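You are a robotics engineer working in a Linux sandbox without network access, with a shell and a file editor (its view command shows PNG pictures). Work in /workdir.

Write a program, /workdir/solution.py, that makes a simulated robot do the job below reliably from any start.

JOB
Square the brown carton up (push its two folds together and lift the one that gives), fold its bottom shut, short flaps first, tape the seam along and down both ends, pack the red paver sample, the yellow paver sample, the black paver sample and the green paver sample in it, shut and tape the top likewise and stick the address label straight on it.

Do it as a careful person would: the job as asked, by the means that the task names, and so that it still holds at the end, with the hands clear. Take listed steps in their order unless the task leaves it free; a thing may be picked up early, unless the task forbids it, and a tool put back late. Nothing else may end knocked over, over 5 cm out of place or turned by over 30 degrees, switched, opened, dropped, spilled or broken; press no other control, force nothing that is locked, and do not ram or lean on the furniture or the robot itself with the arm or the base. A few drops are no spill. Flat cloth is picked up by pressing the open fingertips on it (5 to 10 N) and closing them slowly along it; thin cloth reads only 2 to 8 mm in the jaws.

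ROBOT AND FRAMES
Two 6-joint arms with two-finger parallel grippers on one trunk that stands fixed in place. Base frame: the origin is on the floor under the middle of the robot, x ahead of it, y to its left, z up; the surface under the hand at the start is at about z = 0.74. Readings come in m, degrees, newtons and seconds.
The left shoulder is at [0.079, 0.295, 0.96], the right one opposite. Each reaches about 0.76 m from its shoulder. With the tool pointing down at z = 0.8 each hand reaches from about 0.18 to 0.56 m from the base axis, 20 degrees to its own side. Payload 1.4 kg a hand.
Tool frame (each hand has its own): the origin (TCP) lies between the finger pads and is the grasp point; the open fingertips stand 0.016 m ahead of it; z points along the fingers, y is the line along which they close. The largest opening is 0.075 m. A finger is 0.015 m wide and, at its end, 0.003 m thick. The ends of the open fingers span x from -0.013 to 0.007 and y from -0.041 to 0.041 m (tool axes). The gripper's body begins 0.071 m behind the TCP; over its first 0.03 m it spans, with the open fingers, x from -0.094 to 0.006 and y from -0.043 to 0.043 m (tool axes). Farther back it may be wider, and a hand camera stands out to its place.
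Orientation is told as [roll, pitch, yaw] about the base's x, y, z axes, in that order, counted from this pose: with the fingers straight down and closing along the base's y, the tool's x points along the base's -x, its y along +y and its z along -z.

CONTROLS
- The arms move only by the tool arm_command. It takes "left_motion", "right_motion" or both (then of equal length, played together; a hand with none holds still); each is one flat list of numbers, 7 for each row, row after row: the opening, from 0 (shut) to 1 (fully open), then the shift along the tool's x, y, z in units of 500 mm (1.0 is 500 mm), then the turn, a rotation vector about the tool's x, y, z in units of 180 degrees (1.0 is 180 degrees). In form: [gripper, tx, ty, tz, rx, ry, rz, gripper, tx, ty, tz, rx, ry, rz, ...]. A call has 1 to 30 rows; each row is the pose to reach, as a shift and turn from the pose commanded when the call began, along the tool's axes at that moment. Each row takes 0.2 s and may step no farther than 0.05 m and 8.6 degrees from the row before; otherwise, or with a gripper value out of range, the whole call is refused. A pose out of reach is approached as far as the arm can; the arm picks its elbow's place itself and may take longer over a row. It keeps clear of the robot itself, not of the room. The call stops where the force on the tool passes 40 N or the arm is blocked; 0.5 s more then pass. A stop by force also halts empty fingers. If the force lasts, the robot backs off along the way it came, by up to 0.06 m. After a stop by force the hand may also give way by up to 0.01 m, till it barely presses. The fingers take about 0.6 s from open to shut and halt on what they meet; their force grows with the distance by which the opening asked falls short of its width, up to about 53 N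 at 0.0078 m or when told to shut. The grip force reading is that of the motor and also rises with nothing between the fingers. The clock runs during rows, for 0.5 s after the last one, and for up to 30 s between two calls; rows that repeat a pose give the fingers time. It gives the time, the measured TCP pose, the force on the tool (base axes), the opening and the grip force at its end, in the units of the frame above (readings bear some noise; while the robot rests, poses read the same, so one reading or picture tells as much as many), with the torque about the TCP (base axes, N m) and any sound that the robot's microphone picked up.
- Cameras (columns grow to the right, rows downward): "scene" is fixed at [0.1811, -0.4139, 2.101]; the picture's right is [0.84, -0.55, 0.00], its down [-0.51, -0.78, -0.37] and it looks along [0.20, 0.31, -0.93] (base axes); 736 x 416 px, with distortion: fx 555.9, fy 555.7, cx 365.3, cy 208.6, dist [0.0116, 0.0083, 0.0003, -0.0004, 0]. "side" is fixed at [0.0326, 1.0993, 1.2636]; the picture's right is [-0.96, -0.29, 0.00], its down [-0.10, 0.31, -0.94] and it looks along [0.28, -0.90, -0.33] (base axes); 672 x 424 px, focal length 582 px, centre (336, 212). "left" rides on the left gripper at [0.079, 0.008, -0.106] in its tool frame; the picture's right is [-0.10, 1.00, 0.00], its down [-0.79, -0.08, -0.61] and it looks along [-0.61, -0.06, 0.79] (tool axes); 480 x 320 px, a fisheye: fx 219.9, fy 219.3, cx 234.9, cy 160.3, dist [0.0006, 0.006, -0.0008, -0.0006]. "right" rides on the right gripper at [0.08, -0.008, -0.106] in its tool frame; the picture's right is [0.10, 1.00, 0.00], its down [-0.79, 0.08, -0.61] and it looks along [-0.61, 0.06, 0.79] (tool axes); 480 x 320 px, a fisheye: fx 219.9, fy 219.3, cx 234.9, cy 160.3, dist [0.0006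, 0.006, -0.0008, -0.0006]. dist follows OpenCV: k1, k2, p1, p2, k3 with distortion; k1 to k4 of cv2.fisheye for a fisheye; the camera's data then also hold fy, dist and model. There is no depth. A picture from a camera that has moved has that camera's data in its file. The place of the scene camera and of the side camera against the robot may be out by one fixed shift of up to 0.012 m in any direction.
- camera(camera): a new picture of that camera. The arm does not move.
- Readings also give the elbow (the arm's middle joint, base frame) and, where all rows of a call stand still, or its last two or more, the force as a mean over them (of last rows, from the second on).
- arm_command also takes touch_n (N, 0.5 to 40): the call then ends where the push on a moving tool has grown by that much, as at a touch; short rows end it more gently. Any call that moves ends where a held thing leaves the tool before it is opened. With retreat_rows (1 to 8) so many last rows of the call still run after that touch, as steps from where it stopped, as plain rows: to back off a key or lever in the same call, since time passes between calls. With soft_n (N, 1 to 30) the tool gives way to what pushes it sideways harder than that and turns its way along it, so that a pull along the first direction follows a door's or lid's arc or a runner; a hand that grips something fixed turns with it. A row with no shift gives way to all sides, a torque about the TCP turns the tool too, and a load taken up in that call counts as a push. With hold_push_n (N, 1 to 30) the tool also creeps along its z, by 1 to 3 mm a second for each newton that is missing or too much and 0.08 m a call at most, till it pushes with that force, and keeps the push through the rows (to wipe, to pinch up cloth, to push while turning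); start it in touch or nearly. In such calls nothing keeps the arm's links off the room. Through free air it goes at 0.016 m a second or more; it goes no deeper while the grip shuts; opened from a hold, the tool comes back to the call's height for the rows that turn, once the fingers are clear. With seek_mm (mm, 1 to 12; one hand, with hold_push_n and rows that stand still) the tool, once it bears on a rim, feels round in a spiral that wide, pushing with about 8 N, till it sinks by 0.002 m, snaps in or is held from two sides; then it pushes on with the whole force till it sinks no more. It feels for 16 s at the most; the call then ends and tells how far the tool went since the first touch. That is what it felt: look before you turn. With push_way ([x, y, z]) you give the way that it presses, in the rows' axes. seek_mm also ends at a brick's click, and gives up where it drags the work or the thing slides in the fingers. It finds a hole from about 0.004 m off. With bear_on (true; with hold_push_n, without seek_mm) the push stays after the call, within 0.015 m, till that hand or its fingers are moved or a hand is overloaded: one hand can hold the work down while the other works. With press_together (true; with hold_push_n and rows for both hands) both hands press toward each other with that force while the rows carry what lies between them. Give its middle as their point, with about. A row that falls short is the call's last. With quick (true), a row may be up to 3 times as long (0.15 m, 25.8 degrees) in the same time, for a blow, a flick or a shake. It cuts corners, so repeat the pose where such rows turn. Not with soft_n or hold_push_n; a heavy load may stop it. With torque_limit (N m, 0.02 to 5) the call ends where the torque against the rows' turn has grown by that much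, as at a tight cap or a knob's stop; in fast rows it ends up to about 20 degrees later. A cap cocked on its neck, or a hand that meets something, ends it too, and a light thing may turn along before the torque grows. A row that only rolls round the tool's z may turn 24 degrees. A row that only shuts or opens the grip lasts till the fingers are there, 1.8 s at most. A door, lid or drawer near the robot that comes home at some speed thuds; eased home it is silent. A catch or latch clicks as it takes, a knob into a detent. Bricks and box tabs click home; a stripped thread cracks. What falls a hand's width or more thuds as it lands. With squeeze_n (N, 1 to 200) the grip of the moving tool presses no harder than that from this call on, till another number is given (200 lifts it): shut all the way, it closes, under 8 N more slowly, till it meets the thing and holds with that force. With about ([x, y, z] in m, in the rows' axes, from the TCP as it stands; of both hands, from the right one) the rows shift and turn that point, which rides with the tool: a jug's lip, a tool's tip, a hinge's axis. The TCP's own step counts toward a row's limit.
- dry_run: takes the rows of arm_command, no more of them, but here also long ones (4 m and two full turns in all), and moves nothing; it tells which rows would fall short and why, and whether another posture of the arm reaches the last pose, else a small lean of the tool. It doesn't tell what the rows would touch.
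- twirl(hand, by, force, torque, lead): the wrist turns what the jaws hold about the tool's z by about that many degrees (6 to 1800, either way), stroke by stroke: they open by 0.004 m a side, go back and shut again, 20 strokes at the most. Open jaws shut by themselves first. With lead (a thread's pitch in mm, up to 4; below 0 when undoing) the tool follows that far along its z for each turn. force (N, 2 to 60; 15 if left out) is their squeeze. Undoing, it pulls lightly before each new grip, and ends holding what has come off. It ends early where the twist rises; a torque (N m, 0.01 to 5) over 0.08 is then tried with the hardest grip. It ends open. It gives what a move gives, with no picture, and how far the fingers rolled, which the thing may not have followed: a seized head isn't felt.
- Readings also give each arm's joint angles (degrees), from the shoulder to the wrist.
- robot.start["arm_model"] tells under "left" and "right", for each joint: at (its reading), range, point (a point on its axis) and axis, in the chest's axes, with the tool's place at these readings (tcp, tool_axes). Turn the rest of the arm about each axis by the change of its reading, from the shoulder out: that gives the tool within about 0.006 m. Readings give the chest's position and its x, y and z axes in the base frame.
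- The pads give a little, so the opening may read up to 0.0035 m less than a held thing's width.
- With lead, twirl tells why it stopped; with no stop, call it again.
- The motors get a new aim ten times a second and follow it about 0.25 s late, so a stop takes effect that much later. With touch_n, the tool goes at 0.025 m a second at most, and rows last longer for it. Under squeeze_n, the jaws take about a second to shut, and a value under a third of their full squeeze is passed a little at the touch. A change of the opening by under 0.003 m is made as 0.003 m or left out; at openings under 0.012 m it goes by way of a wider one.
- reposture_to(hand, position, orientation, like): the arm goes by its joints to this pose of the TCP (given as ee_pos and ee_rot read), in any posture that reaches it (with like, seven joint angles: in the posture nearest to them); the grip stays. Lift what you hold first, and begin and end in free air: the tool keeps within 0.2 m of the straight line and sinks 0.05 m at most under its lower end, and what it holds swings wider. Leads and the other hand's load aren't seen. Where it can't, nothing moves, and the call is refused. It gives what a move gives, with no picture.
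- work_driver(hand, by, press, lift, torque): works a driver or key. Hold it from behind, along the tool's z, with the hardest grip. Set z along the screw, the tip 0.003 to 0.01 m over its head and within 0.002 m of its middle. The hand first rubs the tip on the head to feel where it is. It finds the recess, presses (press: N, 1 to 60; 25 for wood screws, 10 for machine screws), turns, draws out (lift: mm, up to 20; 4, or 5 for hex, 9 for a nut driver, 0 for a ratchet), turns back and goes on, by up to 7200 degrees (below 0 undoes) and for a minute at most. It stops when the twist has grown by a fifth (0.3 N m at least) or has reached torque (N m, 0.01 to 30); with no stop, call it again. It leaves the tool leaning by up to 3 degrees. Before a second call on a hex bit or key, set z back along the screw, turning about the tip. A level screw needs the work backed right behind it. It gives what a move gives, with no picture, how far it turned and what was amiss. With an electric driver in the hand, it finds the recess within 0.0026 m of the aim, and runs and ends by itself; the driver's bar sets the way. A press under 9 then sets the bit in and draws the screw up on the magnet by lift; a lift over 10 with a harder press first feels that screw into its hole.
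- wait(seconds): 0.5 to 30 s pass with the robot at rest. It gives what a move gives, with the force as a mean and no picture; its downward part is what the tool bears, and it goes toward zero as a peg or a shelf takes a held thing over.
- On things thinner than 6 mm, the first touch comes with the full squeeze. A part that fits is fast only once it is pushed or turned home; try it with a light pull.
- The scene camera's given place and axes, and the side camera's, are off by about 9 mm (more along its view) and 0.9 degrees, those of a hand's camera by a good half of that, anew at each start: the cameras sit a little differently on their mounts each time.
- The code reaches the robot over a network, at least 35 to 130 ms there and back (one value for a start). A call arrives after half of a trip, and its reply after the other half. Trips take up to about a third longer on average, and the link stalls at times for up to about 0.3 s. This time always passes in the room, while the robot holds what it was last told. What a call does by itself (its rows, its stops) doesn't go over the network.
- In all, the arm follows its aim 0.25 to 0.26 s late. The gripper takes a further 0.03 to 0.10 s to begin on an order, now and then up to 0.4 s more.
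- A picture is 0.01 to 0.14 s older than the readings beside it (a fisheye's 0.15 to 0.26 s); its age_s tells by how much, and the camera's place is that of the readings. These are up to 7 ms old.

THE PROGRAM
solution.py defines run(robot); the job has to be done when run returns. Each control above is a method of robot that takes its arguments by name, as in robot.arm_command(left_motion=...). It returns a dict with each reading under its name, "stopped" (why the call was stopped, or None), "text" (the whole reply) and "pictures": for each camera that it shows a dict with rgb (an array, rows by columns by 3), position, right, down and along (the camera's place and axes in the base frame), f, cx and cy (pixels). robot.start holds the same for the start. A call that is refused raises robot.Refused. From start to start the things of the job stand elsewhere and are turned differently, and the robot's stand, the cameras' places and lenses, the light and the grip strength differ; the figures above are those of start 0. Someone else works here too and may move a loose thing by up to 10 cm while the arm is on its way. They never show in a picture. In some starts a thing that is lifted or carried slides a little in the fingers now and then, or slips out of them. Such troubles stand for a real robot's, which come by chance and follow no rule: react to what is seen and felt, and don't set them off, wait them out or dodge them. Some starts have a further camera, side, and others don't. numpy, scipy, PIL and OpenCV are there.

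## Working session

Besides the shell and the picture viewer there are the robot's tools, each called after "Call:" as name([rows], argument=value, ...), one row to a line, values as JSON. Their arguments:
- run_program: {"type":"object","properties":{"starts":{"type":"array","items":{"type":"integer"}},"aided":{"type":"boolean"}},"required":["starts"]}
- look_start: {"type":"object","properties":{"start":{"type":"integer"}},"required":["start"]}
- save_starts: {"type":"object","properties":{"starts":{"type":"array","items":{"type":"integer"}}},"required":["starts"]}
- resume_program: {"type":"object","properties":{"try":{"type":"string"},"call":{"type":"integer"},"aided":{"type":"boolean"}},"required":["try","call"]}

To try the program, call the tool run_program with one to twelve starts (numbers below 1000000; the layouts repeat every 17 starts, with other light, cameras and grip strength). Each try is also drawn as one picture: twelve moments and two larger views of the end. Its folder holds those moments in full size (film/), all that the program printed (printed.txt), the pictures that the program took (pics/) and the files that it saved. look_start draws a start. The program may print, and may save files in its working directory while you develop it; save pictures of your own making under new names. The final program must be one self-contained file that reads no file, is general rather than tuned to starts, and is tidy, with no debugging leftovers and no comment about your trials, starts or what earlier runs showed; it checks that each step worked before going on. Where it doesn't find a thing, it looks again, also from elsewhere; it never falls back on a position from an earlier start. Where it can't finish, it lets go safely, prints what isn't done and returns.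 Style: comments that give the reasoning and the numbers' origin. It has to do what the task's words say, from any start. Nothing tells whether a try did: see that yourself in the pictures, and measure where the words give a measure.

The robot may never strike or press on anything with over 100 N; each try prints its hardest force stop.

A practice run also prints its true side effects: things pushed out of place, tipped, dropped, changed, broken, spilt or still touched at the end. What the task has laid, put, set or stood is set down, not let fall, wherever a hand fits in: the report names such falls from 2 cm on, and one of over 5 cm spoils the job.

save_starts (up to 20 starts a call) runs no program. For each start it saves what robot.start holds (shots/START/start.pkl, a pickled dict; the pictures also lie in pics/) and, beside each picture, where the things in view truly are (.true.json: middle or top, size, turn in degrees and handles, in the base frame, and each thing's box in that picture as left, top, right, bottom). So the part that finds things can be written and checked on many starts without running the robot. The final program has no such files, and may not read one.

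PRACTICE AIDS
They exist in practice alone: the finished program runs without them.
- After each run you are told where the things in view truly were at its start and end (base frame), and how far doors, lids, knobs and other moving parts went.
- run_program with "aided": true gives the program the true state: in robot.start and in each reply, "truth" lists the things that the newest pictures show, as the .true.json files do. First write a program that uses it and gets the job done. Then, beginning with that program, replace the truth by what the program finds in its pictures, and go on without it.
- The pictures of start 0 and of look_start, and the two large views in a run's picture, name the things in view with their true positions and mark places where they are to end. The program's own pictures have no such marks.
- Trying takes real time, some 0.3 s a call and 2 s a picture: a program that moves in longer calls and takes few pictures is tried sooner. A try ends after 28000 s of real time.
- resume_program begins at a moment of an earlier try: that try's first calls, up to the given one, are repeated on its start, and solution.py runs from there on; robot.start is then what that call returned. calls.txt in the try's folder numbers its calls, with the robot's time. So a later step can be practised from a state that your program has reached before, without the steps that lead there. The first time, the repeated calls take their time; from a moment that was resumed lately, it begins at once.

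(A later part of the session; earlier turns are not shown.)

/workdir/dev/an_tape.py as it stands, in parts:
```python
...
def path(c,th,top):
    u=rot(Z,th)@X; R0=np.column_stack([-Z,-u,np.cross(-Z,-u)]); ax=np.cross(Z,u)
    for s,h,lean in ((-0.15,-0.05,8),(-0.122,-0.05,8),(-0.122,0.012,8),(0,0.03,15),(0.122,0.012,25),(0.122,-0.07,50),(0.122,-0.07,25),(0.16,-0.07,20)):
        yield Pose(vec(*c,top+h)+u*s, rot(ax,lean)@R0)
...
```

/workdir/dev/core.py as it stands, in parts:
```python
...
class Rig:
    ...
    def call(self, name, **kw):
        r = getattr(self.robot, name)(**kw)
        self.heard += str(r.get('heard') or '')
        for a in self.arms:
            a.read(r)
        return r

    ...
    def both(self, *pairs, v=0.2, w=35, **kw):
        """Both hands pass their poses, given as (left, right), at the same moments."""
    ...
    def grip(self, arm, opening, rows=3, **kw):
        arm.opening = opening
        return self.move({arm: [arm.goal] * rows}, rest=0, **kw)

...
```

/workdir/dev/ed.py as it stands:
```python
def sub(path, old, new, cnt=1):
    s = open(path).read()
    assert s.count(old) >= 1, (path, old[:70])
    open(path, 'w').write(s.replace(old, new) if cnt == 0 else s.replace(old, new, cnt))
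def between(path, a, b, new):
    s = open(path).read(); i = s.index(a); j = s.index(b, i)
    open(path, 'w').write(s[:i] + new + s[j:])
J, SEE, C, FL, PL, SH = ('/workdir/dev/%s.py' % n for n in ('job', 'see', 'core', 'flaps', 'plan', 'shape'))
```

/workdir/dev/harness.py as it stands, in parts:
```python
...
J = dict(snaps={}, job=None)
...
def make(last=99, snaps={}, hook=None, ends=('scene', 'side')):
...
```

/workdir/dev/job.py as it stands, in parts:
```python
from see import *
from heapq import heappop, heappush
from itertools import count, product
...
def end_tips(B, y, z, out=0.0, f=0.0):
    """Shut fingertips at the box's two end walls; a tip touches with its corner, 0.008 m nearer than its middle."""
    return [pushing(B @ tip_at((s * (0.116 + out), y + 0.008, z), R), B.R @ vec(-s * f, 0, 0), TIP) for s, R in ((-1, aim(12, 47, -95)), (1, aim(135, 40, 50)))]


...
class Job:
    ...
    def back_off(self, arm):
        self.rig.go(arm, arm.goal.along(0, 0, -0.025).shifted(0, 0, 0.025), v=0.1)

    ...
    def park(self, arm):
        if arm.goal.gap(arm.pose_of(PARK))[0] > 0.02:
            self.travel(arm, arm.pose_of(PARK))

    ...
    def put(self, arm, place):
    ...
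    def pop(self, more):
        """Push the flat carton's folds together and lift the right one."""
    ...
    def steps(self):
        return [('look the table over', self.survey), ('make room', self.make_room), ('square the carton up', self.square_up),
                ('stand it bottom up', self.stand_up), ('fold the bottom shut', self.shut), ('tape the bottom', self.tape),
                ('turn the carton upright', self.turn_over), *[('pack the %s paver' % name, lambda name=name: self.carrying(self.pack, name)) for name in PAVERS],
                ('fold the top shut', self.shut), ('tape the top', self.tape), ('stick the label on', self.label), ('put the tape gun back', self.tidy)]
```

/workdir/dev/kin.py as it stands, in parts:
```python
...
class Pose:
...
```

Call:
resume_program(try="083_start108", call=201, aided=true)

```text
start 108: the program ran to its end; ended at 496 s after 35 calls; force stops 0; side effects: none; picture: runs/088_start108/film.png
truly, at the start (base frame, m): brown carton middle [0.504, -0.159, 0.742], turned -110.0 degrees; paver sample middle [0.539, 0.231, 0.757], turned 59.0 degrees; brown carton inside top [0.464, -0.145, 0.818], turned -110.0 degrees; paver sample middle [0.411, 0.154, 0.757], turned -96.0 degrees; paver sample middle [0.396, 0.244, 0.757], turned 97.0 degrees; paver sample middle [0.548, 0.123, 0.757], turned 46.0 degrees; address label middle [0.693, 0.14, 0.815], turned -77.0 degrees; brown carton left bottom flap middle [0.439, -0.098, 0.748], turned to 0.0 degrees (shut 90.0, open 0.0); brown carton front bottom flap middle [0.423, -0.129, 0.742], turned to 0.0 degrees (shut 90.0, open 0.0); brown carton back bottom flap middle [0.371, -0.27, 0.751], turned to 0.0 degrees (shut 90.0, open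 0.0); brown carton left wall middle [0.516, -0.126, 0.748], turned to 2.0 degrees (shut 90.0, open 0.0); brown carton right bottom flap middle [0.362, -0.304, 0.744], turned to -0.0 degrees (shut 90.0, open 0.0); brown carton back wall middle [0.452, -0.3, 0.751], turned to 178.0 degrees (shut 90.0, open 0.0); brown carton left top flap middle [0.593, -0.155, 0.748], turned to 0.0 degrees (shut 90.0, open 0.0); brown carton front top flap middle [0.585, -0.189, 0.742], turned to 0.0 degrees (shut 90.0, open 0.0)
truly, at the end (base frame, m): brown carton middle [0.49, -0.071, 0.79], turned -58.0 degrees; paver sample middle [0.539, 0.231, 0.757], turned 59.0 degrees; brown carton inside top [0.426, -0.113, 0.748], turned -58.0 degrees; paver sample middle [0.411, 0.154, 0.757], turned -96.0 degrees; paver sample middle [0.396, 0.244, 0.757], turned 97.0 degrees; paver sample middle [0.548, 0.123, 0.757], turned 46.0 degrees; address label middle [0.693, 0.14, 0.815], turned -77.0 degrees; brown carton left wall middle [0.367, -0.021, 0.79], turned to 87.4 degrees (shut 90.0, open 0.0); brown carton left top flap middle [0.379, -0.038, 0.866], turned to 32.2 degrees (shut 90.0, open 0.0); brown carton left bottom flap middle [0.389, -0.052, 0.746], turned to 89.9 degrees (shut 90.0, open 0.0); brown carton back top flap middle [0.364, -0.16, 0.876], turned to -0.5 degrees (shut 90.0, open 0.0); brown carton back wall middle [0.364, -0.159, 0.79], turned to 92.6 degrees (shut 90.0, open 0.0); brown carton front top flap middle [0.49, -0.072, 0.876], turned to 0.5 degrees (shut 90.0, open 0.0); brown carton front bottom flap middle [0.458, -0.092, 0.742], turned to 90.2 degrees (shut 90.0, open 0.0); brown carton back bottom flap middle [0.397, -0.139, 0.742], turned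 to 90.1 degrees (shut 90.0, open 0.0); brown carton right bottom flap middle [0.466, -0.178, 0.746], turned to 89.9 degrees (shut 90.0, open 0.0)
truly, parts that move: brown carton left bottom flap turns from 90 (shut) to 0 (open) degrees: 0 at the start, 0 to 90 on the way, 89.9 at the end; brown carton front bottom flap turns from 90 (shut) to 0 (open) degrees: 0 at the start, 0 to 90.3 on the way, 90.2 at the end; brown carton back bottom flap turns from 90 (shut) to 0 (open) degrees: 0 at the start, 0 to 90.3 on the way, 90.1 at the end; brown carton left wall turns from 90 (shut) to 0 (open) degrees: 2 at the start, 2 to 87.4 on the way, 87.4 at the end; brown carton right bottom flap turns from 90 (shut) to 0 (open) degrees: -0 at the start, -0 to 90 on the way, 89.9 at the end; brown carton back wall turns from 90 (shut) to 0 (open) degrees: 178 at the start, 92.6 to 178 on the way, 92.6 at the end; brown carton left top flap turns from 90 (shut) to 0 (open) degrees: 0 at the start, 0 to 62.2 on the way, 32.2 at the end; brown carton front top flap turns from 90 (shut) to 0 (open) degrees: 0 at the start, 0 to 1.3 on the way, 0.5 at the end
done to 7
```

```bash
cd /workdir; python dev/show.py 088 "STEP 7" 30 | cut -c1-150
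```

```text
/workdir/runs/088_start108
[201|0] === STEP 7 turn the carton upright
[203|0] FIT see_box:185 guess (.428 -.146 -51) got (.428 -.147 -51) [. 9.] share .99 true None ([.37, -.194, .864], -51.0, 90)
[204|422] clasp:971 l e[1 -1 3] F[0 -1 2]
[206|430] clasp:971 r e[-1 1 6] F[-3 -2 1]
[207|431] clasp:972 l e[2 0 4] F[-2 -1 1] r e[-2 -3 -10] F[5 2 -3]
[208|433] clasp:973 l e[2 -2 4] F[0 0 1] r e[3 0 -2] F[3 2 -1]
[209|434] clasp:973 l e[1 0 3] F[-2 0 1] r e[-1 -3 -1] F[0 1 -2]
[210|436] clasp:974 l e[-1 2 2] F[-12 0 0] lag56 r e[-4 0 -3] F[10 2 -3] lag40
[211|440] swing_over:990 l e[-1 2 -6] F[-6 0 -1] lag57 r e[-4 0 -2] F[14 4 -1]
[213|444] swing_over:993 l e[0 0 0] F[-1 0 -1] r e[0 0 0] F[2 0 0] STOP stopped in row 6 (left hand): the arm was blocked; the commanded pose is now t
[214|449] swing_over:994 l e[35 -4 48] F[-2 0 2] r e[-25 0 17] F[3 0 3]
[215|451] swing_over:995 l e[24 0 28] F[1 0 3] r e[-4 1 12] F[-6 -4 0]
[216|456] swing_over:998 r e[-4 0 2] F[0 -1 0]
[218|463] turn_over:1005 l e[1 -2 8] F[-2 0 0]
[221|464] FIT see_box:185 guess (.420 -.115 -56) got (.449 -.094 -71) [1. 9.] share .96 true (.453 -.095 -71) ([.525, -.067, .79], -71.0, 9
[222|466] turn_over:1008 l e[1 -1 6] F[0 0 0]
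[223|468] turn_over:1010 l e[2 -4 0] F[4 1 2]
[224|475] clasp:971 l e[1 0 -4] F[1 1 -3]
[225|479] clasp:971 r e[0 -2 2] F[-2 -2 1]
[226|480] clasp:972 l e[0 1 4] F[-2 -3 2] r e[0 -1 -4] F[2 3 -1]
[227|482] clasp:973 l e[0 0 3] F[1 0 1] r e[1 -1 -5] F[2 1 -1]
[228|483] clasp:973 l e[0 -1 1] F[0 0 1] r e[0 -4 -6] F[1 2 -1]
[229|485] clasp:974 l e[0 1 3] F[-6 -2 2] r e[-2 -3 -6] F[5 1 -2]
[230|489] set_straight:982 l e[0 -4 -5] F[1 0 -2] r e[-1 -1 6] F[-4 -4 1]
[233|489] FIT see_box:185 guess (.420 -.115 -56) got (.424 -.112 -58) [2. 9.] share .96 true (.427 -.115 -58) ([.49, -.071, .79], -58.0, 90
[234|495] turn_over:1020 r e[-4 -1 1] F[1 -1 0] |  lw87 rbf90 lbf90 fbf90 Kbf90 ltf32
[236|496] checkpoint 08 call 236 real 120
[236|496] end real 120
```

```bash
cd /workdir/dev; cat > e1.py <<'E'
from ed import *
between(J, "        rig.both(*[end_tips(self.box, -0.017, z, 0, 8)", "        rig.both(end_tips(end, 0.017, 0.08)", '''        # The soft left arm is near being called blocked at the end of a call, which would drop the box: so the lift ends downward, and the rest is one call.
        rig.both(end_tips(self.box, -0.017, 0.168, 0, 8), end_tips(self.box, -0.017, 0.158, 0, 7), v=0.04)
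        rig.call('wait', seconds=1.5)
        # It hangs some 35 degrees short of upright, so it is rolled flat over the edge that lands first.
        rig.both(*[end_tips(end, y, z, 0, 8) for y, z in ((-0.06, 0.155), (-0.06, 0.116), (-0.03, 0.112), (0, 0.096), (0.017, 0.078))], v=0.045, w=15)
''')
E
python e1.py
```

```text
(no output)
```

Call:
resume_program(try="083_start108", call=201, aided=true)

```text
start 108: the program ran to its end; ended at 467 s after 21 calls; force stops 0; side effects: none; picture: runs/089_start108/film.png
truly, at the start (base frame, m): brown carton middle [0.504, -0.159, 0.742], turned -110.0 degrees; paver sample middle [0.539, 0.231, 0.757], turned 59.0 degrees; brown carton inside top [0.464, -0.145, 0.818], turned -110.0 degrees; paver sample middle [0.411, 0.154, 0.757], turned -96.0 degrees; paver sample middle [0.396, 0.244, 0.757], turned 97.0 degrees; paver sample middle [0.548, 0.123, 0.757], turned 46.0 degrees; address label middle [0.693, 0.14, 0.815], turned -77.0 degrees; brown carton left bottom flap middle [0.439, -0.098, 0.748], turned to 0.0 degrees (shut 90.0, open 0.0); brown carton front bottom flap middle [0.423, -0.129, 0.742], turned to 0.0 degrees (shut 90.0, open 0.0); brown carton back bottom flap middle [0.371, -0.27, 0.751], turned to 0.0 degrees (shut 90.0, open 0.0); brown carton left wall middle [0.516, -0.126, 0.748], turned to 2.0 degrees (shut 90.0, open 0.0); brown carton right bottom flap middle [0.362, -0.304, 0.744], turned to -0.0 degrees (shut 90.0, open 0.0); brown carton back wall middle [0.452, -0.3, 0.751], turned to 178.0 degrees (shut 90.0, open 0.0); brown carton left top flap middle [0.593, -0.155, 0.748], turned to 0.0 degrees (shut 90.0, open 0.0); brown carton front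 top flap middle [0.585, -0.189, 0.742], turned to 0.0 degrees (shut 90.0, open 0.0)
truly, at the end (base frame, m): brown carton middle [0.482, -0.078, 0.79], turned -56.0 degrees; paver sample middle [0.539, 0.231, 0.757], turned 59.0 degrees; paver sample middle [0.411, 0.154, 0.757], turned -96.0 degrees; paver sample middle [0.396, 0.244, 0.757], turned 97.0 degrees; paver sample middle [0.548, 0.123, 0.757], turned 46.0 degrees; address label middle [0.693, 0.14, 0.815], turned -77.0 degrees; brown carton right top flap middle [0.481, -0.217, 0.872], turned to -0.0 degrees (shut 90.0, open 0.0); brown carton back top flap middle [0.357, -0.169, 0.876], turned to -0.5 degrees (shut 90.0, open 0.0); brown carton front top flap middle [0.481, -0.079, 0.876], turned to 1.2 degrees (shut 90.0, open 0.0); brown carton right wall middle [0.481, -0.217, 0.79], turned to 87.4 degrees (shut 90.0, open 0.0); brown carton left top flap middle [0.358, -0.031, 0.872], turned to 0.8 degrees (shut 90.0, open 0.0); brown carton back wall middle [0.357, -0.169, 0.79], turned to 92.6 degrees (shut 90.0, open 0.0); brown carton right bottom flap middle [0.459, -0.186, 0.746], turned to 89.9 degrees (shut 90.0, open 0.0); brown carton back bottom flap middle [0.389, -0.148, 0.742], turned to 90.2 degrees (shut 90.0, open 0.0); brown carton front bottom flap middle [0.45, -0.1, 0.742], turned to 90.2 degrees (shut 90.0, open 0.0); brown carton left wall middle [0.358, -0.03, 0.79], turned to 87.4 degrees (shut 90.0, open 0.0)
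truly, parts that move: brown carton left bottom flap turns from 90 (shut) to 0 (open) degrees: 0 at the start, 0 to 90 on the way, 89.9 at the end; brown carton front bottom flap turns from 90 (shut) to 0 (open) degrees: 0 at the start, 0 to 90.3 on the way, 90.2 at the end; brown carton back bottom flap turns from 90 (shut) to 0 (open) degrees: 0 at the start, 0 to 90.3 on the way, 90.2 at the end; brown carton left wall turns from 90 (shut) to 0 (open) degrees: 2 at the start, 2 to 87.4 on the way, 87.4 at the end; brown carton right bottom flap turns from 90 (shut) to 0 (open) degrees: -0 at the start, -0 to 90 on the way, 89.9 at the end; brown carton back wall turns from 90 (shut) to 0 (open) degrees: 178 at the start, 92.6 to 178 on the way, 92.6 at the end; brown carton left top flap turns from 90 (shut) to 0 (open) degrees: 0 at the start, 0 to 0.8 on the way, 0.8 at the end; brown carton front top flap turns from 90 (shut) to 0 (open) degrees: 0 at the start, 0 to 1.3 on the way, 1.2 at the end
done to 7
```

```bash
cd /workdir; python dev/show.py 089 "STEP 7" 30 | cut -c1-150 | tail -14
```

```text
[207|431] clasp:972 l e[2 -1 3] F[-2 -1 1] r e[-2 -3 -9] F[1 0 -3]
[208|433] clasp:973 l e[1 -2 3] F[0 0 0] r e[0 -1 -3] F[0 0 -1]
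[209|434] clasp:973 l e[2 1 4] F[-2 0 1] r e[0 -1 0] F[-2 -2 -2]
[210|436] clasp:974 l e[-2 2 1] F[-12 0 0] lag57 r e[-4 0 -3] F[6 -1 -3] lag40
[211|440] swing_over:991 l e[-2 1 -3] F[-6 0 0] lag48 r e[-3 1 -1] F[8 1 -2]
[213|448] swing_over:994 l e[2 -9 9] F[-12 -2 3] lag46 r e[0 7 18] F[5 -2 3] lag44
[214|450] swing_over:995 l e[-2 -3 -3] F[1 0 0] r e[2 4 13] F[3 2 2]
[215|455] swing_over:998 r e[-3 -2 -3] F[0 -1 -1]
[216|461] turn_over:1005 l e[-1 -3 5] F[5 0 3]
[218|461] FIT see_box:185 guess (.420 -.115 -56) got (.415 -.122 -56) [. 9.] share .96 true (.419 -.123 -57) ([.482, -.078, .79], -56.0, 9
[219|464] turn_over:1008 l e[-1 2 4] F[5 0 2]
[220|465] turn_over:1010 l e[-2 0 -2] F[-7 0 -2] | .419 -.123 -57 z790 lw87 rbf90 fbf90 Kbf90
[222|466] checkpoint 08 call 222 real 73
[222|466] end real 73
```

```bash
cd /workdir/dev; cat >> job.py <<'E'

    def let_go(self):
        """Set down what is held, stop pressing, and take the hands away."""
        self.holding_down = None
        for arm in self.rig.arms:
            if arm in self.held:
                with suppress(Failed):
                    self.put(arm, self.came_from)
            with suppress(Failed):
                self.rig.go(arm, Pose(arm.goal.p, arm.goal.R))
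                if arm not in self.held:
                    self.rig.grip(arm, max(arm.opening, 0.3))
                    self.back_off(arm)
                    self.park(arm)


def run(robot):
    job = Job(robot)
    left = job.steps()
    try:
        while left:
            left[0][1]()
            left.pop(0)
    except (Failed, robot.Refused) as reason:
        print('Stopped: %s. Not done: %s.' % (reason, ', '.join(name for name, _ in left)))
        job.let_go()
    else:
        print('The carton is packed, taped and labelled.')
E
sed -i 's/^from heapq import heappop, heappush$/from contextlib import suppress\nfrom heapq import heappop, heappush/' job.py
cat > ../solution.py <<'E'
import sys; sys.path.insert(0, '/workdir/dev')
import harness
harness.J['legs'] = False
run = harness.make(last=99, snaps={}, ends=('scene',))
E
python -c "import harness"
```

```text
(no output)
```

Call:
run_program(starts=[121,122,123,127,128,129,130,131,132,133,134,135], aided=true)

```text
start 121: the program ran to its end; ended at 1133 s after 587 calls; force stops 0; side effects: none; picture: runs/090_start121/film.png
truly, at the start (base frame, m): brown carton middle [0.395, -0.164, 0.742], turned -66.0 degrees; paver sample middle [0.368, 0.21, 0.757], turned 87.0 degrees; brown carton inside top [0.357, -0.181, 0.818], turned -66.0 degrees; paver sample middle [0.356, 0.071, 0.757], turned -89.0 degrees; paver sample middle [0.614, -0.033, 0.757], turned 124.0 degrees; paver sample middle [0.486, 0.204, 0.757], turned 22.0 degrees; address label middle [0.583, 0.218, 0.815], turned -95.0 degrees; brown carton left bottom flap middle [0.306, -0.165, 0.748], turned to 0.0 degrees (shut 90.0, open 0.0); brown carton left wall middle [0.381, -0.132, 0.748], turned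 to 2.0 degrees (shut 90.0, open 0.0); brown carton front bottom flap middle [0.317, -0.199, 0.742], turned to 0.0 degrees (shut 90.0, open 0.0); brown carton left top flap middle [0.456, -0.098, 0.748], turned to 0.0 degrees (shut 90.0, open 0.0); brown carton front top flap middle [0.474, -0.128, 0.742], turned to 0.0 degrees (shut 90.0, open 0.0); brown carton back bottom flap middle [0.378, -0.336, 0.751], turned to 0.0 degrees (shut 90.0, open 0.0); brown carton back wall middle [0.457, -0.3, 0.751], turned to 178.0 degrees (shut 90.0, open 0.0); label feeder middle [0.609, 0.216, 0.777], turned -95.0 degrees; brown carton back top flap middle [0.535, -0.265, 0.751], turned to 0.0 degrees (shut 90.0, open 0.0)
truly, at the end (base frame, m): brown carton middle [0.468, -0.077, 0.79], turned -54.0 degrees; paver sample middle [0.479, -0.151, 0.765], turned 37.0 degrees; brown carton inside top [0.406, -0.122, 0.748], turned -54.0 degrees; paver sample middle [0.414, -0.201, 0.765], turned -145.0 degrees; paver sample middle [0.482, -0.151, 0.8], turned 36.0 degrees; paver sample middle [0.412, -0.198, 0.8], turned 33.0 degrees; address label middle [0.434, -0.105, 0.84], turned -143.0 degrees
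truly, parts that move: brown carton left bottom flap turns from 90 (shut) to 0 (open) degrees: 0 at the start, -0.4 to 128.2 on the way, 89.7 at the end; brown carton left wall turns from 90 (shut) to 0 (open) degrees: 2 at the start, 2 to 135 on the way, 87.4 at the end; brown carton front bottom flap turns from 90 (shut) to 0 (open) degrees: 0 at the start, -1.2 to 90.3 on the way, 90 at the end; brown carton left top flap turns from 90 (shut) to 0 (open) degrees: 0 at the start, 0 to 116.7 on the way, 89.9 at the end; brown carton front top flap turns from 90 (shut) to 0 (open) degrees: 0 at the start, -3.2 to 90.3 on the way, 90.3 at the end; brown carton back bottom flap turns from 90 (shut) to 0 (open) degrees: 0 at the start, -21.2 to 90.3 on the way, 90 at the end; brown carton back wall turns from 90 (shut) to 0 (open) degrees: 178 at the start, 45 to 178 on the way, 92.6 at the end; brown carton back top flap turns from 90 (shut) to 0 (open) degrees: 0 at the start, -1.5 to 90.3 on the way, 90.1 at the end
done to 99

start 122: the program ran to its end; ended at 605 s after 289 calls; force stops 0; side effects: sc red is still touched; picture: runs/090_start122/film.png
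truly, at the start (base frame, m): paver sample middle [0.397, 0.194, 0.757], turned -162.0 degrees; brown carton inside top [0.373, -0.155, 0.818], turned -6.0 degrees; paver sample middle [0.285, 0.099, 0.757], turned -66.0 degrees; paver sample middle [0.301, 0.272, 0.757], turned 157.0 degrees; paver sample middle [0.383, 0.074, 0.757], turned 174.0 degrees; address label middle [0.532, 0.138, 0.815], turned -114.0 degrees; brown carton left wall middle [0.342, -0.109, 0.748], turned to 2.0 degrees (shut 90.0, open 0.0); brown carton left top flap middle [0.351, -0.027, 0.748], turned to 0.0 degrees (shut 90.0, open 0.0); brown carton front top flap middle [0.386, -0.027, 0.742], turned to 0.0 degrees (shut 90.0, open 0.0); brown carton left bottom flap middle [0.334, -0.191, 0.748], turned to 0.0 degrees (shut 90.0, open 0.0); brown carton front bottom flap middle [0.369, -0.199, 0.742], turned to 0.0 degrees (shut 90.0, open 0.0); brown carton back wall middle [0.527, -0.128, 0.751], turned to 178.0 degrees (shut 90.0, open 0.0); brown carton back top flap middle [0.535, -0.042, 0.751], turned to 0.0 degrees (shut 90.0, open 0.0); brown carton back bottom flap middle [0.518, -0.214, 0.751], turned to 0.0 degrees (shut 90.0, open 0.0); label feeder middle [0.556, 0.127, 0.777], turned -114.0 degrees; brown carton right bottom flap middle [0.553, -0.213, 0.744], turned to -0.0 degrees (shut 90.0, open 0.0)
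truly, at the end (base frame, m): brown carton middle [0.469, -0.076, 0.79], turned -58.0 degrees; paver sample middle [0.432, -0.174, 0.965], turned -148.0 degrees; paver sample middle [0.285, 0.099, 0.757], turned -66.0 degrees; paver sample middle [0.301, 0.272, 0.757], turned 157.0 degrees; paver sample middle [0.423, 0.303, 0.757], turned -124.0 degrees; address label middle [0.531, 0.144, 0.815], turned -117.0 degrees; brown carton right top flap middle [0.465, -0.214, 0.872], turned to -0.0 degrees (shut 90.0, open 0.0); brown carton back top flap middle [0.343, -0.163, 0.876], turned to 0.3 degrees (shut 90.0, open 0.0); brown carton front top flap middle [0.468, -0.076, 0.876], turned to 1.1 degrees (shut 90.0, open 0.0); brown carton right wall middle [0.465, -0.214, 0.79], turned to 87.4 degrees (shut 90.0, open 0.0); brown carton left top flap middle [0.346, -0.025, 0.872], turned to 0.7 degrees (shut 90.0, open 0.0); brown carton back wall middle [0.342, -0.163, 0.79], turned to 92.6 degrees (shut 90.0, open 0.0); brown carton right bottom flap middle [0.444, -0.183, 0.746], turned to 89.9 degrees (shut 90.0, open 0.0); brown carton back bottom flap middle [0.375, -0.143, 0.742], turned to 90.2 degrees (shut 90.0, open 0.0); brown carton front bottom flap middle [0.437, -0.096, 0.742], turned to 90.2 degrees (shut 90.0, open 0.0); brown carton left wall middle [0.346, -0.025, 0.79], turned to 87.4 degrees (shut 90.0, open 0.0)
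truly, parts that move: brown carton left wall turns from 90 (shut) to 0 (open) degrees: 2 at the start, 2 to 135 on the way, 87.4 at the end; brown carton left top flap turns from 90 (shut) to 0 (open) degrees: 0 at the start, 0 to 1.3 on the way, 0.7 at the end; brown carton front top flap turns from 90 (shut) to 0 (open) degrees: 0 at the start, -3.5 to 5.6 on the way, 1.1 at the end; brown carton left bottom flap turns from 90 (shut) to 0 (open) degrees: 0 at the start, 0 to 116.2 on the way, 89.9 at the end; brown carton front bottom flap turns from 90 (shut) to 0 (open) degrees: 0 at the start, -0.2 to 90.3 on the way, 90.2 at the end; brown carton back wall turns from 90 (shut) to 0 (open) degrees: 178 at the start, 45 to 178 on the way, 92.6 at the end; brown carton back top flap turns from 90 (shut) to 0 (open) degrees: 0 at the start, -0.4 to 0.8 on the way, 0.3 at the end; brown carton back bottom flap turns from 90 (shut) to 0 (open) degrees: 0 at the start, -21 to 90.3 on the way, 90.2 at the end
FAILED 8 pack the red paver ['<lambda>:1133', 'carrying:400', 'pack:1044', 'see_box:188'] Failed('the carton is not standing where it should')

start 123: the program ran to its end; ended at 985 s after 526 calls; force stops 0; side effects: none; picture: runs/090_start123/film.png
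truly, at the start (base frame, m): brown carton middle [0.415, -0.075, 0.742], turned -67.0 degrees; paver sample middle [0.292, 0.127, 0.757], turned 121.0 degrees; brown carton inside top [0.377, -0.092, 0.818], turned -67.0 degrees; paver sample middle [0.317, 0.256, 0.757], turned -134.0 degrees; paver sample middle [0.411, 0.125, 0.757], turned -91.0 degrees; paver sample middle [0.435, 0.195, 0.757], turned -84.0 degrees; address label middle [0.579, 0.165, 0.815], turned -64.0 degrees; brown carton left bottom flap middle [0.326, -0.076, 0.748], turned to 0.0 degrees (shut 90.0, open 0.0); brown carton front bottom flap middle [0.336, -0.109, 0.742], turned to 0.0 degrees (shut 90.0, open 0.0); brown carton left wall middle [0.401, -0.043, 0.748], turned to 2.0 degrees (shut 90.0, open 0.0); label feeder middle [0.602, 0.177, 0.777], turned -64.0 degrees; brown carton left top flap middle [0.477, -0.01, 0.748], turned to 0.0 degrees (shut 90.0, open 0.0); brown carton back bottom flap middle [0.396, -0.247, 0.751], turned to 0.0 degrees (shut 90.0, open 0.0); brown carton front top flap middle [0.494, -0.041, 0.742], turned to 0.0 degrees (shut 90.0, open 0.0); brown carton back wall middle [0.475, -0.213, 0.751], turned to 178.0 degrees (shut 90.0, open 0.0); brown carton right bottom flap middle [0.413, -0.278, 0.744], turned to -0.0 degrees (shut 90.0, open 0.0)
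truly, at the end (base frame, m): brown carton middle [0.485, -0.065, 0.79], turned -56.0 degrees; paver sample middle [0.492, -0.138, 0.765], turned 32.0 degrees; brown carton inside top [0.421, -0.108, 0.748], turned -56.0 degrees; paver sample middle [0.427, -0.188, 0.765], turned -145.0 degrees; paver sample middle [0.493, -0.138, 0.8], turned -146.0 degrees; paver sample middle [0.425, -0.187, 0.8], turned -147.0 degrees; address label middle [0.451, -0.099, 0.84], turned -147.0 degrees
truly, parts that move: brown carton left bottom flap turns from 90 (shut) to 0 (open) degrees: 0 at the start, -0.7 to 123.6 on the way, 89.7 at the end; brown carton front bottom flap turns from 90 (shut) to 0 (open) degrees: 0 at the start, -0.6 to 90.3 on the way, 90 at the end; brown carton left wall turns from 90 (shut) to 0 (open) degrees: 2 at the start, 2 to 135 on the way, 87.4 at the end; brown carton left top flap turns from 90 (shut) to 0 (open) degrees: 0 at the start, 0 to 110.7 on the way, 90 at the end; brown carton back bottom flap turns from 90 (shut) to 0 (open) degrees: 0 at the start, -21.4 to 90.3 on the way, 90 at the end; brown carton front top flap turns from 90 (shut) to 0 (open) degrees: 0 at the start, -4.1 to 90.3 on the way, 90.3 at the end; brown carton back wall turns from 90 (shut) to 0 (open) degrees: 178 at the start, 45 to 178 on the way, 92.6 at the end; brown carton right bottom flap turns from 90 (shut) to 0 (open) degrees: -0 at the start, -0 to 114.8 on the way, 89.7 at the end
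done to 99

start 127: the program ran to its end; ended at 1033 s after 549 calls; force stops 0; side effects: none; picture: runs/090_start127/film.png
truly, at the start (base frame, m): paver sample middle [0.499, 0.28, 0.757], turned 89.0 degrees; brown carton inside top [0.468, -0.075, 0.818], turned -90.0 degrees; paver sample middle [0.38, 0.112, 0.757], turned -178.0 degrees; paver sample middle [0.499, 0.099, 0.757], turned 18.0 degrees; paver sample middle [0.613, 0.28, 0.757], turned -70.0 degrees; address label middle [0.63, 0.17, 0.815], turned -90.0 degrees; brown carton left bottom flap middle [0.428, -0.04, 0.748], turned to 0.0 degrees (shut 90.0, open 0.0); brown carton front bottom flap middle [0.424, -0.075, 0.742], turned to 0.0 degrees (shut 90.0, open 0.0); brown carton back bottom flap middle [0.424, -0.225, 0.751], turned to 0.0 degrees (shut 90.0, open 0.0); brown carton left wall middle [0.51, -0.04, 0.748], turned to 2.0 degrees (shut 90.0, open 0.0); brown carton right bottom flap middle [0.428, -0.26, 0.744], turned to -0.0 degrees (shut 90.0, open 0.0); brown carton back wall middle [0.51, -0.225, 0.751], turned to 178.0 degrees (shut 90.0, open 0.0); brown carton left top flap middle [0.592, -0.04, 0.748], turned to 0.0 degrees (shut 90.0, open 0.0); brown carton right wall middle [0.51, -0.26, 0.744], turned to 2.0 degrees (shut 90.0, open 0.0); brown carton front top flap middle [0.596, -0.075, 0.742], turned to 0.0 degrees (shut 90.0, open 0.0); brown carton back top flap middle [0.596, -0.225, 0.751], turned to 0.0 degrees (shut 90.0, open 0.0)
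truly, at the end (base frame, m): brown carton middle [0.486, -0.081, 0.79], turned -59.0 degrees; paver sample middle [0.489, -0.152, 0.765], turned 32.0 degrees; brown carton inside top [0.421, -0.121, 0.748], turned -59.0 degrees; paver sample middle [0.417, -0.195, 0.765], turned -149.0 degrees; paver sample middle [0.489, -0.155, 0.8], turned 32.0 degrees; paver sample middle [0.421, -0.197, 0.8], turned -149.0 degrees; address label middle [0.447, -0.104, 0.84], turned -149.0 degrees
truly, parts that move: brown carton left bottom flap turns from 90 (shut) to 0 (open) degrees: 0 at the start, 0 to 125.8 on the way, 89.7 at the end; brown carton front bottom flap turns from 90 (shut) to 0 (open) degrees: 0 at the start, -0.5 to 90.4 on the way, 90 at the end; brown carton back bottom flap turns from 90 (shut) to 0 (open) degrees: 0 at the start, -21.7 to 90.3 on the way, 90 at the end; brown carton left wall turns from 90 (shut) to 0 (open) degrees: 2 at the start, 2 to 135 on the way, 87.9 at the end; brown carton right bottom flap turns from 90 (shut) to 0 (open) degrees: -0 at the start, -0 to 116.4 on the way, 89.7 at the end; brown carton back wall turns from 90 (shut) to 0 (open) degrees: 178 at the start, 45 to 178 on the way, 92.1 at the end; brown carton left top flap turns from 90 (shut) to 0 (open) degrees: 0 at the start, 0 to 111.6 on the way, 89.9 at the end; brown carton right wall turns from 90 (shut) to 0 (open) degrees: 2 at the start, 2 to 135 on the way, 87.9 at the end
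done to 99

start 128: the program ran to its end; ended at 962 s after 508 calls; force stops 0; side effects: none; picture: runs/090_start128/film.png
truly, at the start (base frame, m): brown carton middle [0.41, -0.025, 0.742], turned -90.0 degrees; paver sample middle [0.312, 0.151, 0.757], turned -53.0 degrees; brown carton inside top [0.368, -0.025, 0.818], turned -90.0 degrees; paver sample middle [0.493, 0.338, 0.757], turned -121.0 degrees; paver sample middle [0.422, 0.204, 0.757], turned -15.0 degrees; paver sample middle [0.299, 0.344, 0.757], turned 126.0 degrees; address label middle [0.53, 0.22, 0.815], turned -90.0 degrees; brown carton front bottom flap middle [0.324, -0.025, 0.742], turned to 0.0 degrees (shut 90.0, open 0.0); brown carton left bottom flap middle [0.328, 0.01, 0.748], turned to 0.0 degrees (shut 90.0, open 0.0); brown carton back bottom flap middle [0.324, -0.175, 0.751], turned to 0.0 degrees (shut 90.0, open 0.0); brown carton left wall middle [0.41, 0.01, 0.748], turned to 2.0 degrees (shut 90.0, open 0.0); brown carton back wall middle [0.41, -0.175, 0.751], turned to 178.0 degrees (shut 90.0, open 0.0); brown carton left top flap middle [0.492, 0.01, 0.748], turned to 0.0 degrees (shut 90.0, open 0.0); brown carton front top flap middle [0.496, -0.025, 0.742], turned to 0.0 degrees (shut 90.0, open 0.0); brown carton back top flap middle [0.496, -0.175, 0.751], turned to 0.0 degrees (shut 90.0, open 0.0); label feeder middle [0.556, 0.22, 0.777], turned -90.0 degrees
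truly, at the end (base frame, m): brown carton middle [0.474, -0.067, 0.79], turned -54.0 degrees; paver sample middle [0.485, -0.141, 0.765], turned -142.0 degrees; brown carton inside top [0.412, -0.113, 0.748], turned -54.0 degrees; paver sample middle [0.418, -0.191, 0.765], turned -146.0 degrees; paver sample middle [0.484, -0.142, 0.8], turned -144.0 degrees; paver sample middle [0.417, -0.188, 0.8], turned 41.0 degrees; address label middle [0.44, -0.095, 0.84], turned -144.0 degrees; red tape gun middle [0.434, -0.429, 0.769], turned 10.0 degrees
truly, parts that move: brown carton front bottom flap turns from 90 (shut) to 0 (open) degrees: 0 at the start, -0.9 to 90.3 on the way, 90 at the end; brown carton left bottom flap turns from 90 (shut) to 0 (open) degrees: 0 at the start, 0 to 127.6 on the way, 89.7 at the end; brown carton back bottom flap turns from 90 (shut) to 0 (open) degrees: 0 at the start, -21.9 to 90.3 on the way, 90 at the end; brown carton left wall turns from 90 (shut) to 0 (open) degrees: 2 at the start, 2 to 135 on the way, 87.5 at the end; brown carton back wall turns from 90 (shut) to 0 (open) degrees: 178 at the start, 45 to 178 on the way, 92.5 at the end; brown carton left top flap turns from 90 (shut) to 0 (open) degrees: 0 at the start, 0 to 110.5 on the way, 90 at the end; brown carton front top flap turns from 90 (shut) to 0 (open) degrees: 0 at the start, -3.5 to 90.3 on the way, 90.3 at the end; brown carton back top flap turns from 90 (shut) to 0 (open) degrees: 0 at the start, -2.4 to 90.3 on the way, 90.1 at the end
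done to 99

start 129: the program ran to its end; ended at 1073 s after 558 calls; force stops 0; side effects: none; picture: runs/090_start129/film.png
truly, at the start (base frame, m): brown carton middle [0.345, -0.13, 0.742], turned -76.0 degrees; paver sample middle [0.298, 0.094, 0.757], turned -58.0 degrees; brown carton inside top [0.304, -0.14, 0.818], turned -76.0 degrees; paver sample middle [0.438, 0.194, 0.757], turned -41.0 degrees; paver sample middle [0.427, 0.085, 0.757], turned 20.0 degrees; paver sample middle [0.404, 0.294, 0.757], turned 11.0 degrees; address label middle [0.533, 0.087, 0.815], turned -87.0 degrees; brown carton left wall middle [0.337, -0.096, 0.748], turned to 2.0 degrees (shut 90.0, open 0.0); brown carton left bottom flap middle [0.256, -0.115, 0.748], turned to 0.0 degrees (shut 90.0, open 0.0); brown carton left top flap middle [0.417, -0.076, 0.748], turned to 0.0 degrees (shut 90.0, open 0.0); brown carton front bottom flap middle [0.261, -0.15, 0.742], turned to 0.0 degrees (shut 90.0, open 0.0); brown carton front top flap middle [0.429, -0.109, 0.742], turned to 0.0 degrees (shut 90.0, open 0.0); brown carton back wall middle [0.38, -0.275, 0.751], turned to 178.0 degrees (shut 90.0, open 0.0); brown carton back bottom flap middle [0.296, -0.296, 0.751], turned to 0.0 degrees (shut 90.0, open 0.0); brown carton back top flap middle [0.464, -0.255, 0.751], turned to 0.0 degrees (shut 90.0, open 0.0); brown carton right wall middle [0.389, -0.31, 0.744], turned to 2.0 degrees (shut 90.0, open 0.0)
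truly, at the end (base frame, m): brown carton middle [0.471, -0.064, 0.79], turned -60.0 degrees; paver sample middle [0.473, -0.137, 0.765], turned -153.0 degrees; brown carton inside top [0.404, -0.103, 0.748], turned -60.0 degrees; paver sample middle [0.402, -0.181, 0.765], turned -150.0 degrees; paver sample middle [0.472, -0.134, 0.8], turned 31.0 degrees; paver sample middle [0.404, -0.178, 0.8], turned 29.0 degrees; address label middle [0.429, -0.092, 0.84], turned -149.0 degrees; red tape gun middle [0.44, -0.498, 0.769], turned -13.0 degrees
truly, parts that move: brown carton left wall turns from 90 (shut) to 0 (open) degrees: 2 at the start, 2 to 135 on the way, 87.4 at the end; brown carton left bottom flap turns from 90 (shut) to 0 (open) degrees: 0 at the start, -0.7 to 105.7 on the way, 89.7 at the end; brown carton left top flap turns from 90 (shut) to 0 (open) degrees: 0 at the start, 0 to 106.1 on the way, 90 at the end; brown carton front bottom flap turns from 90 (shut) to 0 (open) degrees: 0 at the start, -0.3 to 90.3 on the way, 90 at the end; brown carton front top flap turns from 90 (shut) to 0 (open) degrees: 0 at the start, -3.5 to 90.3 on the way, 90.3 at the end; brown carton back wall turns from 90 (shut) to 0 (open) degrees: 178 at the start, 45 to 178 on the way, 92.6 at the end; brown carton back bottom flap turns from 90 (shut) to 0 (open) degrees: 0 at the start, -21.5 to 90.3 on the way, 90 at the end; brown carton back top flap turns from 90 (shut) to 0 (open) degrees: 0 at the start, -0.5 to 90.3 on the way, 90.1 at the end
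done to 99

start 130: the program ran to its end; ended at 488 s after 239 calls; force stops 0; side effects: sc red is still touched; picture: runs/090_start130/film.png
truly, at the start (base frame, m): brown carton middle [0.489, -0.1, 0.742], turned -66.0 degrees; paver sample middle [0.386, 0.129, 0.757], turned 28.0 degrees; brown carton inside top [0.45, -0.117, 0.818], turned -66.0 degrees; paver sample middle [0.51, 0.339, 0.757], turned 62.0 degrees; paver sample middle [0.461, 0.241, 0.757], turned 148.0 degrees; paver sample middle [0.346, 0.229, 0.757], turned -84.0 degrees; address label middle [0.598, 0.168, 0.815], turned -88.0 degrees; brown carton left bottom flap middle [0.399, -0.101, 0.748], turned to 0.0 degrees (shut 90.0, open 0.0); brown carton front bottom flap middle [0.41, -0.134, 0.742], turned to 0.0 degrees (shut 90.0, open 0.0); brown carton left wall middle [0.475, -0.067, 0.748], turned to 2.0 degrees (shut 90.0, open 0.0); brown carton left top flap middle [0.55, -0.034, 0.748], turned to 0.0 degrees (shut 90.0, open 0.0); brown carton back bottom flap middle [0.47, -0.272, 0.751], turned to 0.0 degrees (shut 90.0, open 0.0); label feeder middle [0.624, 0.169, 0.777], turned -88.0 degrees; brown carton front top flap middle [0.568, -0.065, 0.742], turned to 0.0 degrees (shut 90.0, open 0.0); brown carton right bottom flap middle [0.488, -0.302, 0.744], turned to -0.0 degrees (shut 90.0, open 0.0); brown carton back wall middle [0.549, -0.237, 0.751], turned to 178.0 degrees (shut 90.0, open 0.0)
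truly, at the end (base frame, m): brown carton middle [0.473, -0.074, 0.79], turned -56.0 degrees; paver sample middle [0.441, -0.178, 0.965], turned 35.0 degrees; paver sample middle [0.51, 0.339, 0.757], turned 62.0 degrees; paver sample middle [0.461, 0.241, 0.757], turned 148.0 degrees; paver sample middle [0.346, 0.229, 0.757], turned -84.0 degrees; address label middle [0.598, 0.168, 0.815], turned -88.0 degrees; brown carton right top flap middle [0.474, -0.212, 0.872], turned to -0.0 degrees (shut 90.0, open 0.0); brown carton back top flap middle [0.349, -0.165, 0.876], turned to -0.6 degrees (shut 90.0, open 0.0); brown carton front top flap middle [0.473, -0.074, 0.876], turned to 1.3 degrees (shut 90.0, open 0.0); brown carton right wall middle [0.474, -0.212, 0.79], turned to 87.7 degrees (shut 90.0, open 0.0); brown carton left top flap middle [0.349, -0.027, 0.872], turned to 0.8 degrees (shut 90.0, open 0.0); brown carton back wall middle [0.349, -0.164, 0.79], turned to 92.3 degrees (shut 90.0, open 0.0); brown carton right bottom flap middle [0.452, -0.181, 0.746], turned to 89.9 degrees (shut 90.0, open 0.0); brown carton back bottom flap middle [0.381, -0.143, 0.742], turned to 90.2 degrees (shut 90.0, open 0.0); brown carton front bottom flap middle [0.442, -0.095, 0.742], turned to 90.2 degrees (shut 90.0, open 0.0); brown carton left wall middle [0.349, -0.026, 0.79], turned to 87.7 degrees (shut 90.0, open 0.0)
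truly, parts that move: brown carton left bottom flap turns from 90 (shut) to 0 (open) degrees: 0 at the start, 0 to 122.9 on the way, 89.9 at the end; brown carton front bottom flap turns from 90 (shut) to 0 (open) degrees: 0 at the start, -0.6 to 90.3 on the way, 90.2 at the end; brown carton left wall turns from 90 (shut) to 0 (open) degrees: 2 at the start, 2 to 135 on the way, 87.7 at the end; brown carton left top flap turns from 90 (shut) to 0 (open) degrees: 0 at the start, 0 to 2.1 on the way, 0.8 at the end; brown carton back bottom flap turns from 90 (shut) to 0 (open) degrees: 0 at the start, -20 to 90.3 on the way, 90.2 at the end; brown carton front top flap turns from 90 (shut) to 0 (open) degrees: 0 at the start, -2.1 to 1.5 on the way, 1.3 at the end; brown carton right bottom flap turns from 90 (shut) to 0 (open) degrees: -0 at the start, -0 to 115.7 on the way, 89.9 at the end; brown carton back wall turns from 90 (shut) to 0 (open) degrees: 178 at the start, 45 to 178 on the way, 92.3 at the end
FAILED 8 pack the red paver ['<lambda>:1133', 'carrying:400', 'pack:1044', 'see_box:188'] Failed('the carton is not standing where it should')

start 131: the program ran to its end; ended at 583 s after 285 calls; force stops 0; side effects: none; picture: runs/090_start131/film.png
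truly, at the start (base frame, m): paver sample middle [0.38, 0.082, 0.757], turned 131.0 degrees; brown carton inside top [0.468, -0.075, 0.818], turned -90.0 degrees; paver sample middle [0.362, 0.248, 0.757], turned 7.0 degrees; paver sample middle [0.477, 0.109, 0.757], turned 24.0 degrees; paver sample middle [0.483, 0.239, 0.757], turned 40.0 degrees; address label middle [0.63, 0.17, 0.815], turned -90.0 degrees; brown carton left bottom flap middle [0.428, -0.04, 0.748], turned to 0.0 degrees (shut 90.0, open 0.0); brown carton front bottom flap middle [0.424, -0.075, 0.742], turned to 0.0 degrees (shut 90.0, open 0.0); brown carton back bottom flap middle [0.424, -0.225, 0.751], turned to 0.0 degrees (shut 90.0, open 0.0); brown carton left wall middle [0.51, -0.04, 0.748], turned to 2.0 degrees (shut 90.0, open 0.0); brown carton right bottom flap middle [0.428, -0.26, 0.744], turned to -0.0 degrees (shut 90.0, open 0.0); brown carton back wall middle [0.51, -0.225, 0.751], turned to 178.0 degrees (shut 90.0, open 0.0); brown carton right wall middle [0.51, -0.26, 0.744], turned to 2.0 degrees (shut 90.0, open 0.0); brown carton left top flap middle [0.592, -0.04, 0.748], turned to 0.0 degrees (shut 90.0, open 0.0); brown carton front top flap middle [0.596, -0.075, 0.742], turned to 0.0 degrees (shut 90.0, open 0.0); brown carton back top flap middle [0.596, -0.225, 0.751], turned to 0.0 degrees (shut 90.0, open 0.0)
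truly, at the end (base frame, m): brown carton middle [0.521, -0.062, 0.79], turned -57.0 degrees; paver sample middle [0.544, 0.311, 0.757], turned 56.0 degrees; paver sample middle [0.362, 0.248, 0.757], turned 7.0 degrees; paver sample middle [0.386, 0.143, 0.757], turned 89.0 degrees; paver sample middle [0.483, 0.239, 0.757], turned 40.0 degrees; address label middle [0.63, 0.17, 0.815], turned -90.0 degrees; brown carton right top flap middle [0.521, -0.2, 0.872], turned to 0.0 degrees (shut 90.0, open 0.0); brown carton back top flap middle [0.397, -0.152, 0.876], turned to -0.2 degrees (shut 90.0, open 0.0); brown carton front top flap middle [0.521, -0.063, 0.876], turned to 1.2 degrees (shut 90.0, open 0.0); brown carton right wall middle [0.521, -0.201, 0.79], turned to 87.4 degrees (shut 90.0, open 0.0); brown carton back wall middle [0.397, -0.152, 0.79], turned to 92.6 degrees (shut 90.0, open 0.0); brown carton right bottom flap middle [0.499, -0.17, 0.746], turned to 89.9 degrees (shut 90.0, open 0.0); brown carton left top flap middle [0.398, -0.014, 0.872], turned to 0.5 degrees (shut 90.0, open 0.0); brown carton back bottom flap middle [0.429, -0.131, 0.742], turned to 90.1 degrees (shut 90.0, open 0.0); brown carton front bottom flap middle [0.49, -0.083, 0.742], turned to 90.2 degrees (shut 90.0, open 0.0); brown carton left wall middle [0.397, -0.014, 0.79], turned to 87.4 degrees (shut 90.0, open 0.0)
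truly, parts that move: brown carton left bottom flap turns from 90 (shut) to 0 (open) degrees: 0 at the start, -0.9 to 125 on the way, 89.9 at the end; brown carton front bottom flap turns from 90 (shut) to 0 (open) degrees: 0 at the start, -1.2 to 90.3 on the way, 90.2 at the end; brown carton back bottom flap turns from 90 (shut) to 0 (open) degrees: 0 at the start, -20.5 to 90.3 on the way, 90.1 at the end; brown carton left wall turns from 90 (shut) to 0 (open) degrees: 2 at the start, 2 to 135 on the way, 87.4 at the end; brown carton right bottom flap turns from 90 (shut) to 0 (open) degrees: -0 at the start, -0 to 115.8 on the way, 89.9 at the end; brown carton back wall turns from 90 (shut) to 0 (open) degrees: 178 at the start, 45 to 178 on the way, 92.6 at the end; brown carton right wall turns from 90 (shut) to 0 (open) degrees: 2 at the start, 2 to 135 on the way, 87.4 at the end; brown carton left top flap turns from 90 (shut) to 0 (open) degrees: 0 at the start, 0 to 0.7 on the way, 0.5 at the end
FAILED 7 turn the carton upright ['turn_over:1011'] Failed('the left hand cannot reach (0.4846 -0.1407 0.9650 | 0.0 -44.0 -56.0)')

start 132: the program ran to its end; ended at 1202 s after 634 calls; force stops 0; side effects: none; picture: runs/090_start132/film.png
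truly, at the start (base frame, m): brown carton middle [0.4, -0.084, 0.742], turned -106.0 degrees; paver sample middle [0.291, 0.103, 0.757], turned -2.0 degrees; brown carton inside top [0.36, -0.072, 0.818], turned -106.0 degrees; paver sample middle [0.284, 0.258, 0.757], turned 114.0 degrees; paver sample middle [0.39, 0.111, 0.757], turned 134.0 degrees; paver sample middle [0.392, 0.269, 0.757], turned 55.0 degrees; address label middle [0.599, 0.132, 0.815], turned -91.0 degrees; brown carton front bottom flap middle [0.317, -0.059, 0.742], turned to 0.0 degrees (shut 90.0, open 0.0); brown carton left bottom flap middle [0.331, -0.027, 0.748], turned to 0.0 degrees (shut 90.0, open 0.0); brown carton back bottom flap middle [0.275, -0.203, 0.751], turned to 0.0 degrees (shut 90.0, open 0.0); brown carton left wall middle [0.41, -0.05, 0.748], turned to 2.0 degrees (shut 90.0, open 0.0); brown carton right bottom flap middle [0.269, -0.238, 0.744], turned to -0.0 degrees (shut 90.0, open 0.0); brown carton back wall middle [0.358, -0.228, 0.751], turned to 178.0 degrees (shut 90.0, open 0.0); brown carton right wall middle [0.347, -0.262, 0.744], turned to 2.0 degrees (shut 90.0, open 0.0); brown carton left top flap middle [0.489, -0.074, 0.748], turned to 0.0 degrees (shut 90.0, open 0.0); brown carton front top flap middle [0.483, -0.108, 0.742], turned to 0.0 degrees (shut 90.0, open 0.0)
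truly, at the end (base frame, m): brown carton middle [0.476, -0.067, 0.79], turned -57.0 degrees; paver sample middle [0.482, -0.141, 0.765], turned 34.0 degrees; brown carton inside top [0.412, -0.108, 0.748], turned -57.0 degrees; paver sample middle [0.416, -0.187, 0.765], turned 31.0 degrees; paver sample middle [0.485, -0.14, 0.8], turned 33.0 degrees; paver sample middle [0.414, -0.19, 0.8], turned 30.0 degrees; address label middle [0.442, -0.099, 0.84], turned -148.0 degrees
truly, parts that move: brown carton front bottom flap turns from 90 (shut) to 0 (open) degrees: 0 at the start, -0.9 to 90.3 on the way, 90 at the end; brown carton left bottom flap turns from 90 (shut) to 0 (open) degrees: 0 at the start, 0 to 126.5 on the way, 89.7 at the end; brown carton back bottom flap turns from 90 (shut) to 0 (open) degrees: 0 at the start, -21.4 to 90.3 on the way, 90 at the end; brown carton left wall turns from 90 (shut) to 0 (open) degrees: 2 at the start, 2 to 135 on the way, 87.4 at the end; brown carton right bottom flap turns from 90 (shut) to 0 (open) degrees: -0 at the start, -0.1 to 115.1 on the way, 89.7 at the end; brown carton back wall turns from 90 (shut) to 0 (open) degrees: 178 at the start, 45 to 178 on the way, 92.6 at the end; brown carton right wall turns from 90 (shut) to 0 (open) degrees: 2 at the start, 2 to 135 on the way, 87.4 at the end; brown carton left top flap turns from 90 (shut) to 0 (open) degrees: 0 at the start, 0 to 113.7 on the way, 90 at the end
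done to 99

start 133: the program ran to its end; ended at 1145 s after 576 calls; force stops 0; side effects: none; picture: runs/090_start133/film.png
truly, at the start (base frame, m): brown carton middle [0.51, -0.175, 0.742], turned -90.0 degrees; paver sample middle [0.406, 0.196, 0.757], turned -22.0 degrees; brown carton inside top [0.468, -0.175, 0.818], turned -90.0 degrees; paver sample middle [0.446, 0.024, 0.757], turned 109.0 degrees; paver sample middle [0.675, -0.062, 0.757], turned 4.0 degrees; paver sample middle [0.542, 0.191, 0.757], turned 59.0 degrees; address label middle [0.63, 0.07, 0.815], turned -90.0 degrees; brown carton left bottom flap middle [0.428, -0.14, 0.748], turned to 0.0 degrees (shut 90.0, open 0.0); brown carton front bottom flap middle [0.424, -0.175, 0.742], turned to 0.0 degrees (shut 90.0, open 0.0); brown carton left wall middle [0.51, -0.14, 0.748], turned to 2.0 degrees (shut 90.0, open 0.0); brown carton back bottom flap middle [0.424, -0.325, 0.751], turned to 0.0 degrees (shut 90.0, open 0.0); brown carton right bottom flap middle [0.428, -0.36, 0.744], turned to -0.0 degrees (shut 90.0, open 0.0); brown carton back wall middle [0.51, -0.325, 0.751], turned to 178.0 degrees (shut 90.0, open 0.0); brown carton left top flap middle [0.592, -0.14, 0.748], turned to 0.0 degrees (shut 90.0, open 0.0); brown carton front top flap middle [0.596, -0.175, 0.742], turned to 0.0 degrees (shut 90.0, open 0.0); brown carton back top flap middle [0.596, -0.325, 0.751], turned to 0.0 degrees (shut 90.0, open 0.0)
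truly, at the end (base frame, m): brown carton middle [0.49, -0.067, 0.79], turned -58.0 degrees; paver sample middle [0.494, -0.137, 0.765], turned 32.0 degrees; brown carton inside top [0.425, -0.108, 0.748], turned -58.0 degrees; paver sample middle [0.424, -0.183, 0.765], turned 28.0 degrees; paver sample middle [0.499, -0.147, 0.8], turned 34.0 degrees; paver sample middle [0.424, -0.184, 0.8], turned 30.0 degrees; address label middle [0.456, -0.101, 0.84], turned -150.0 degrees
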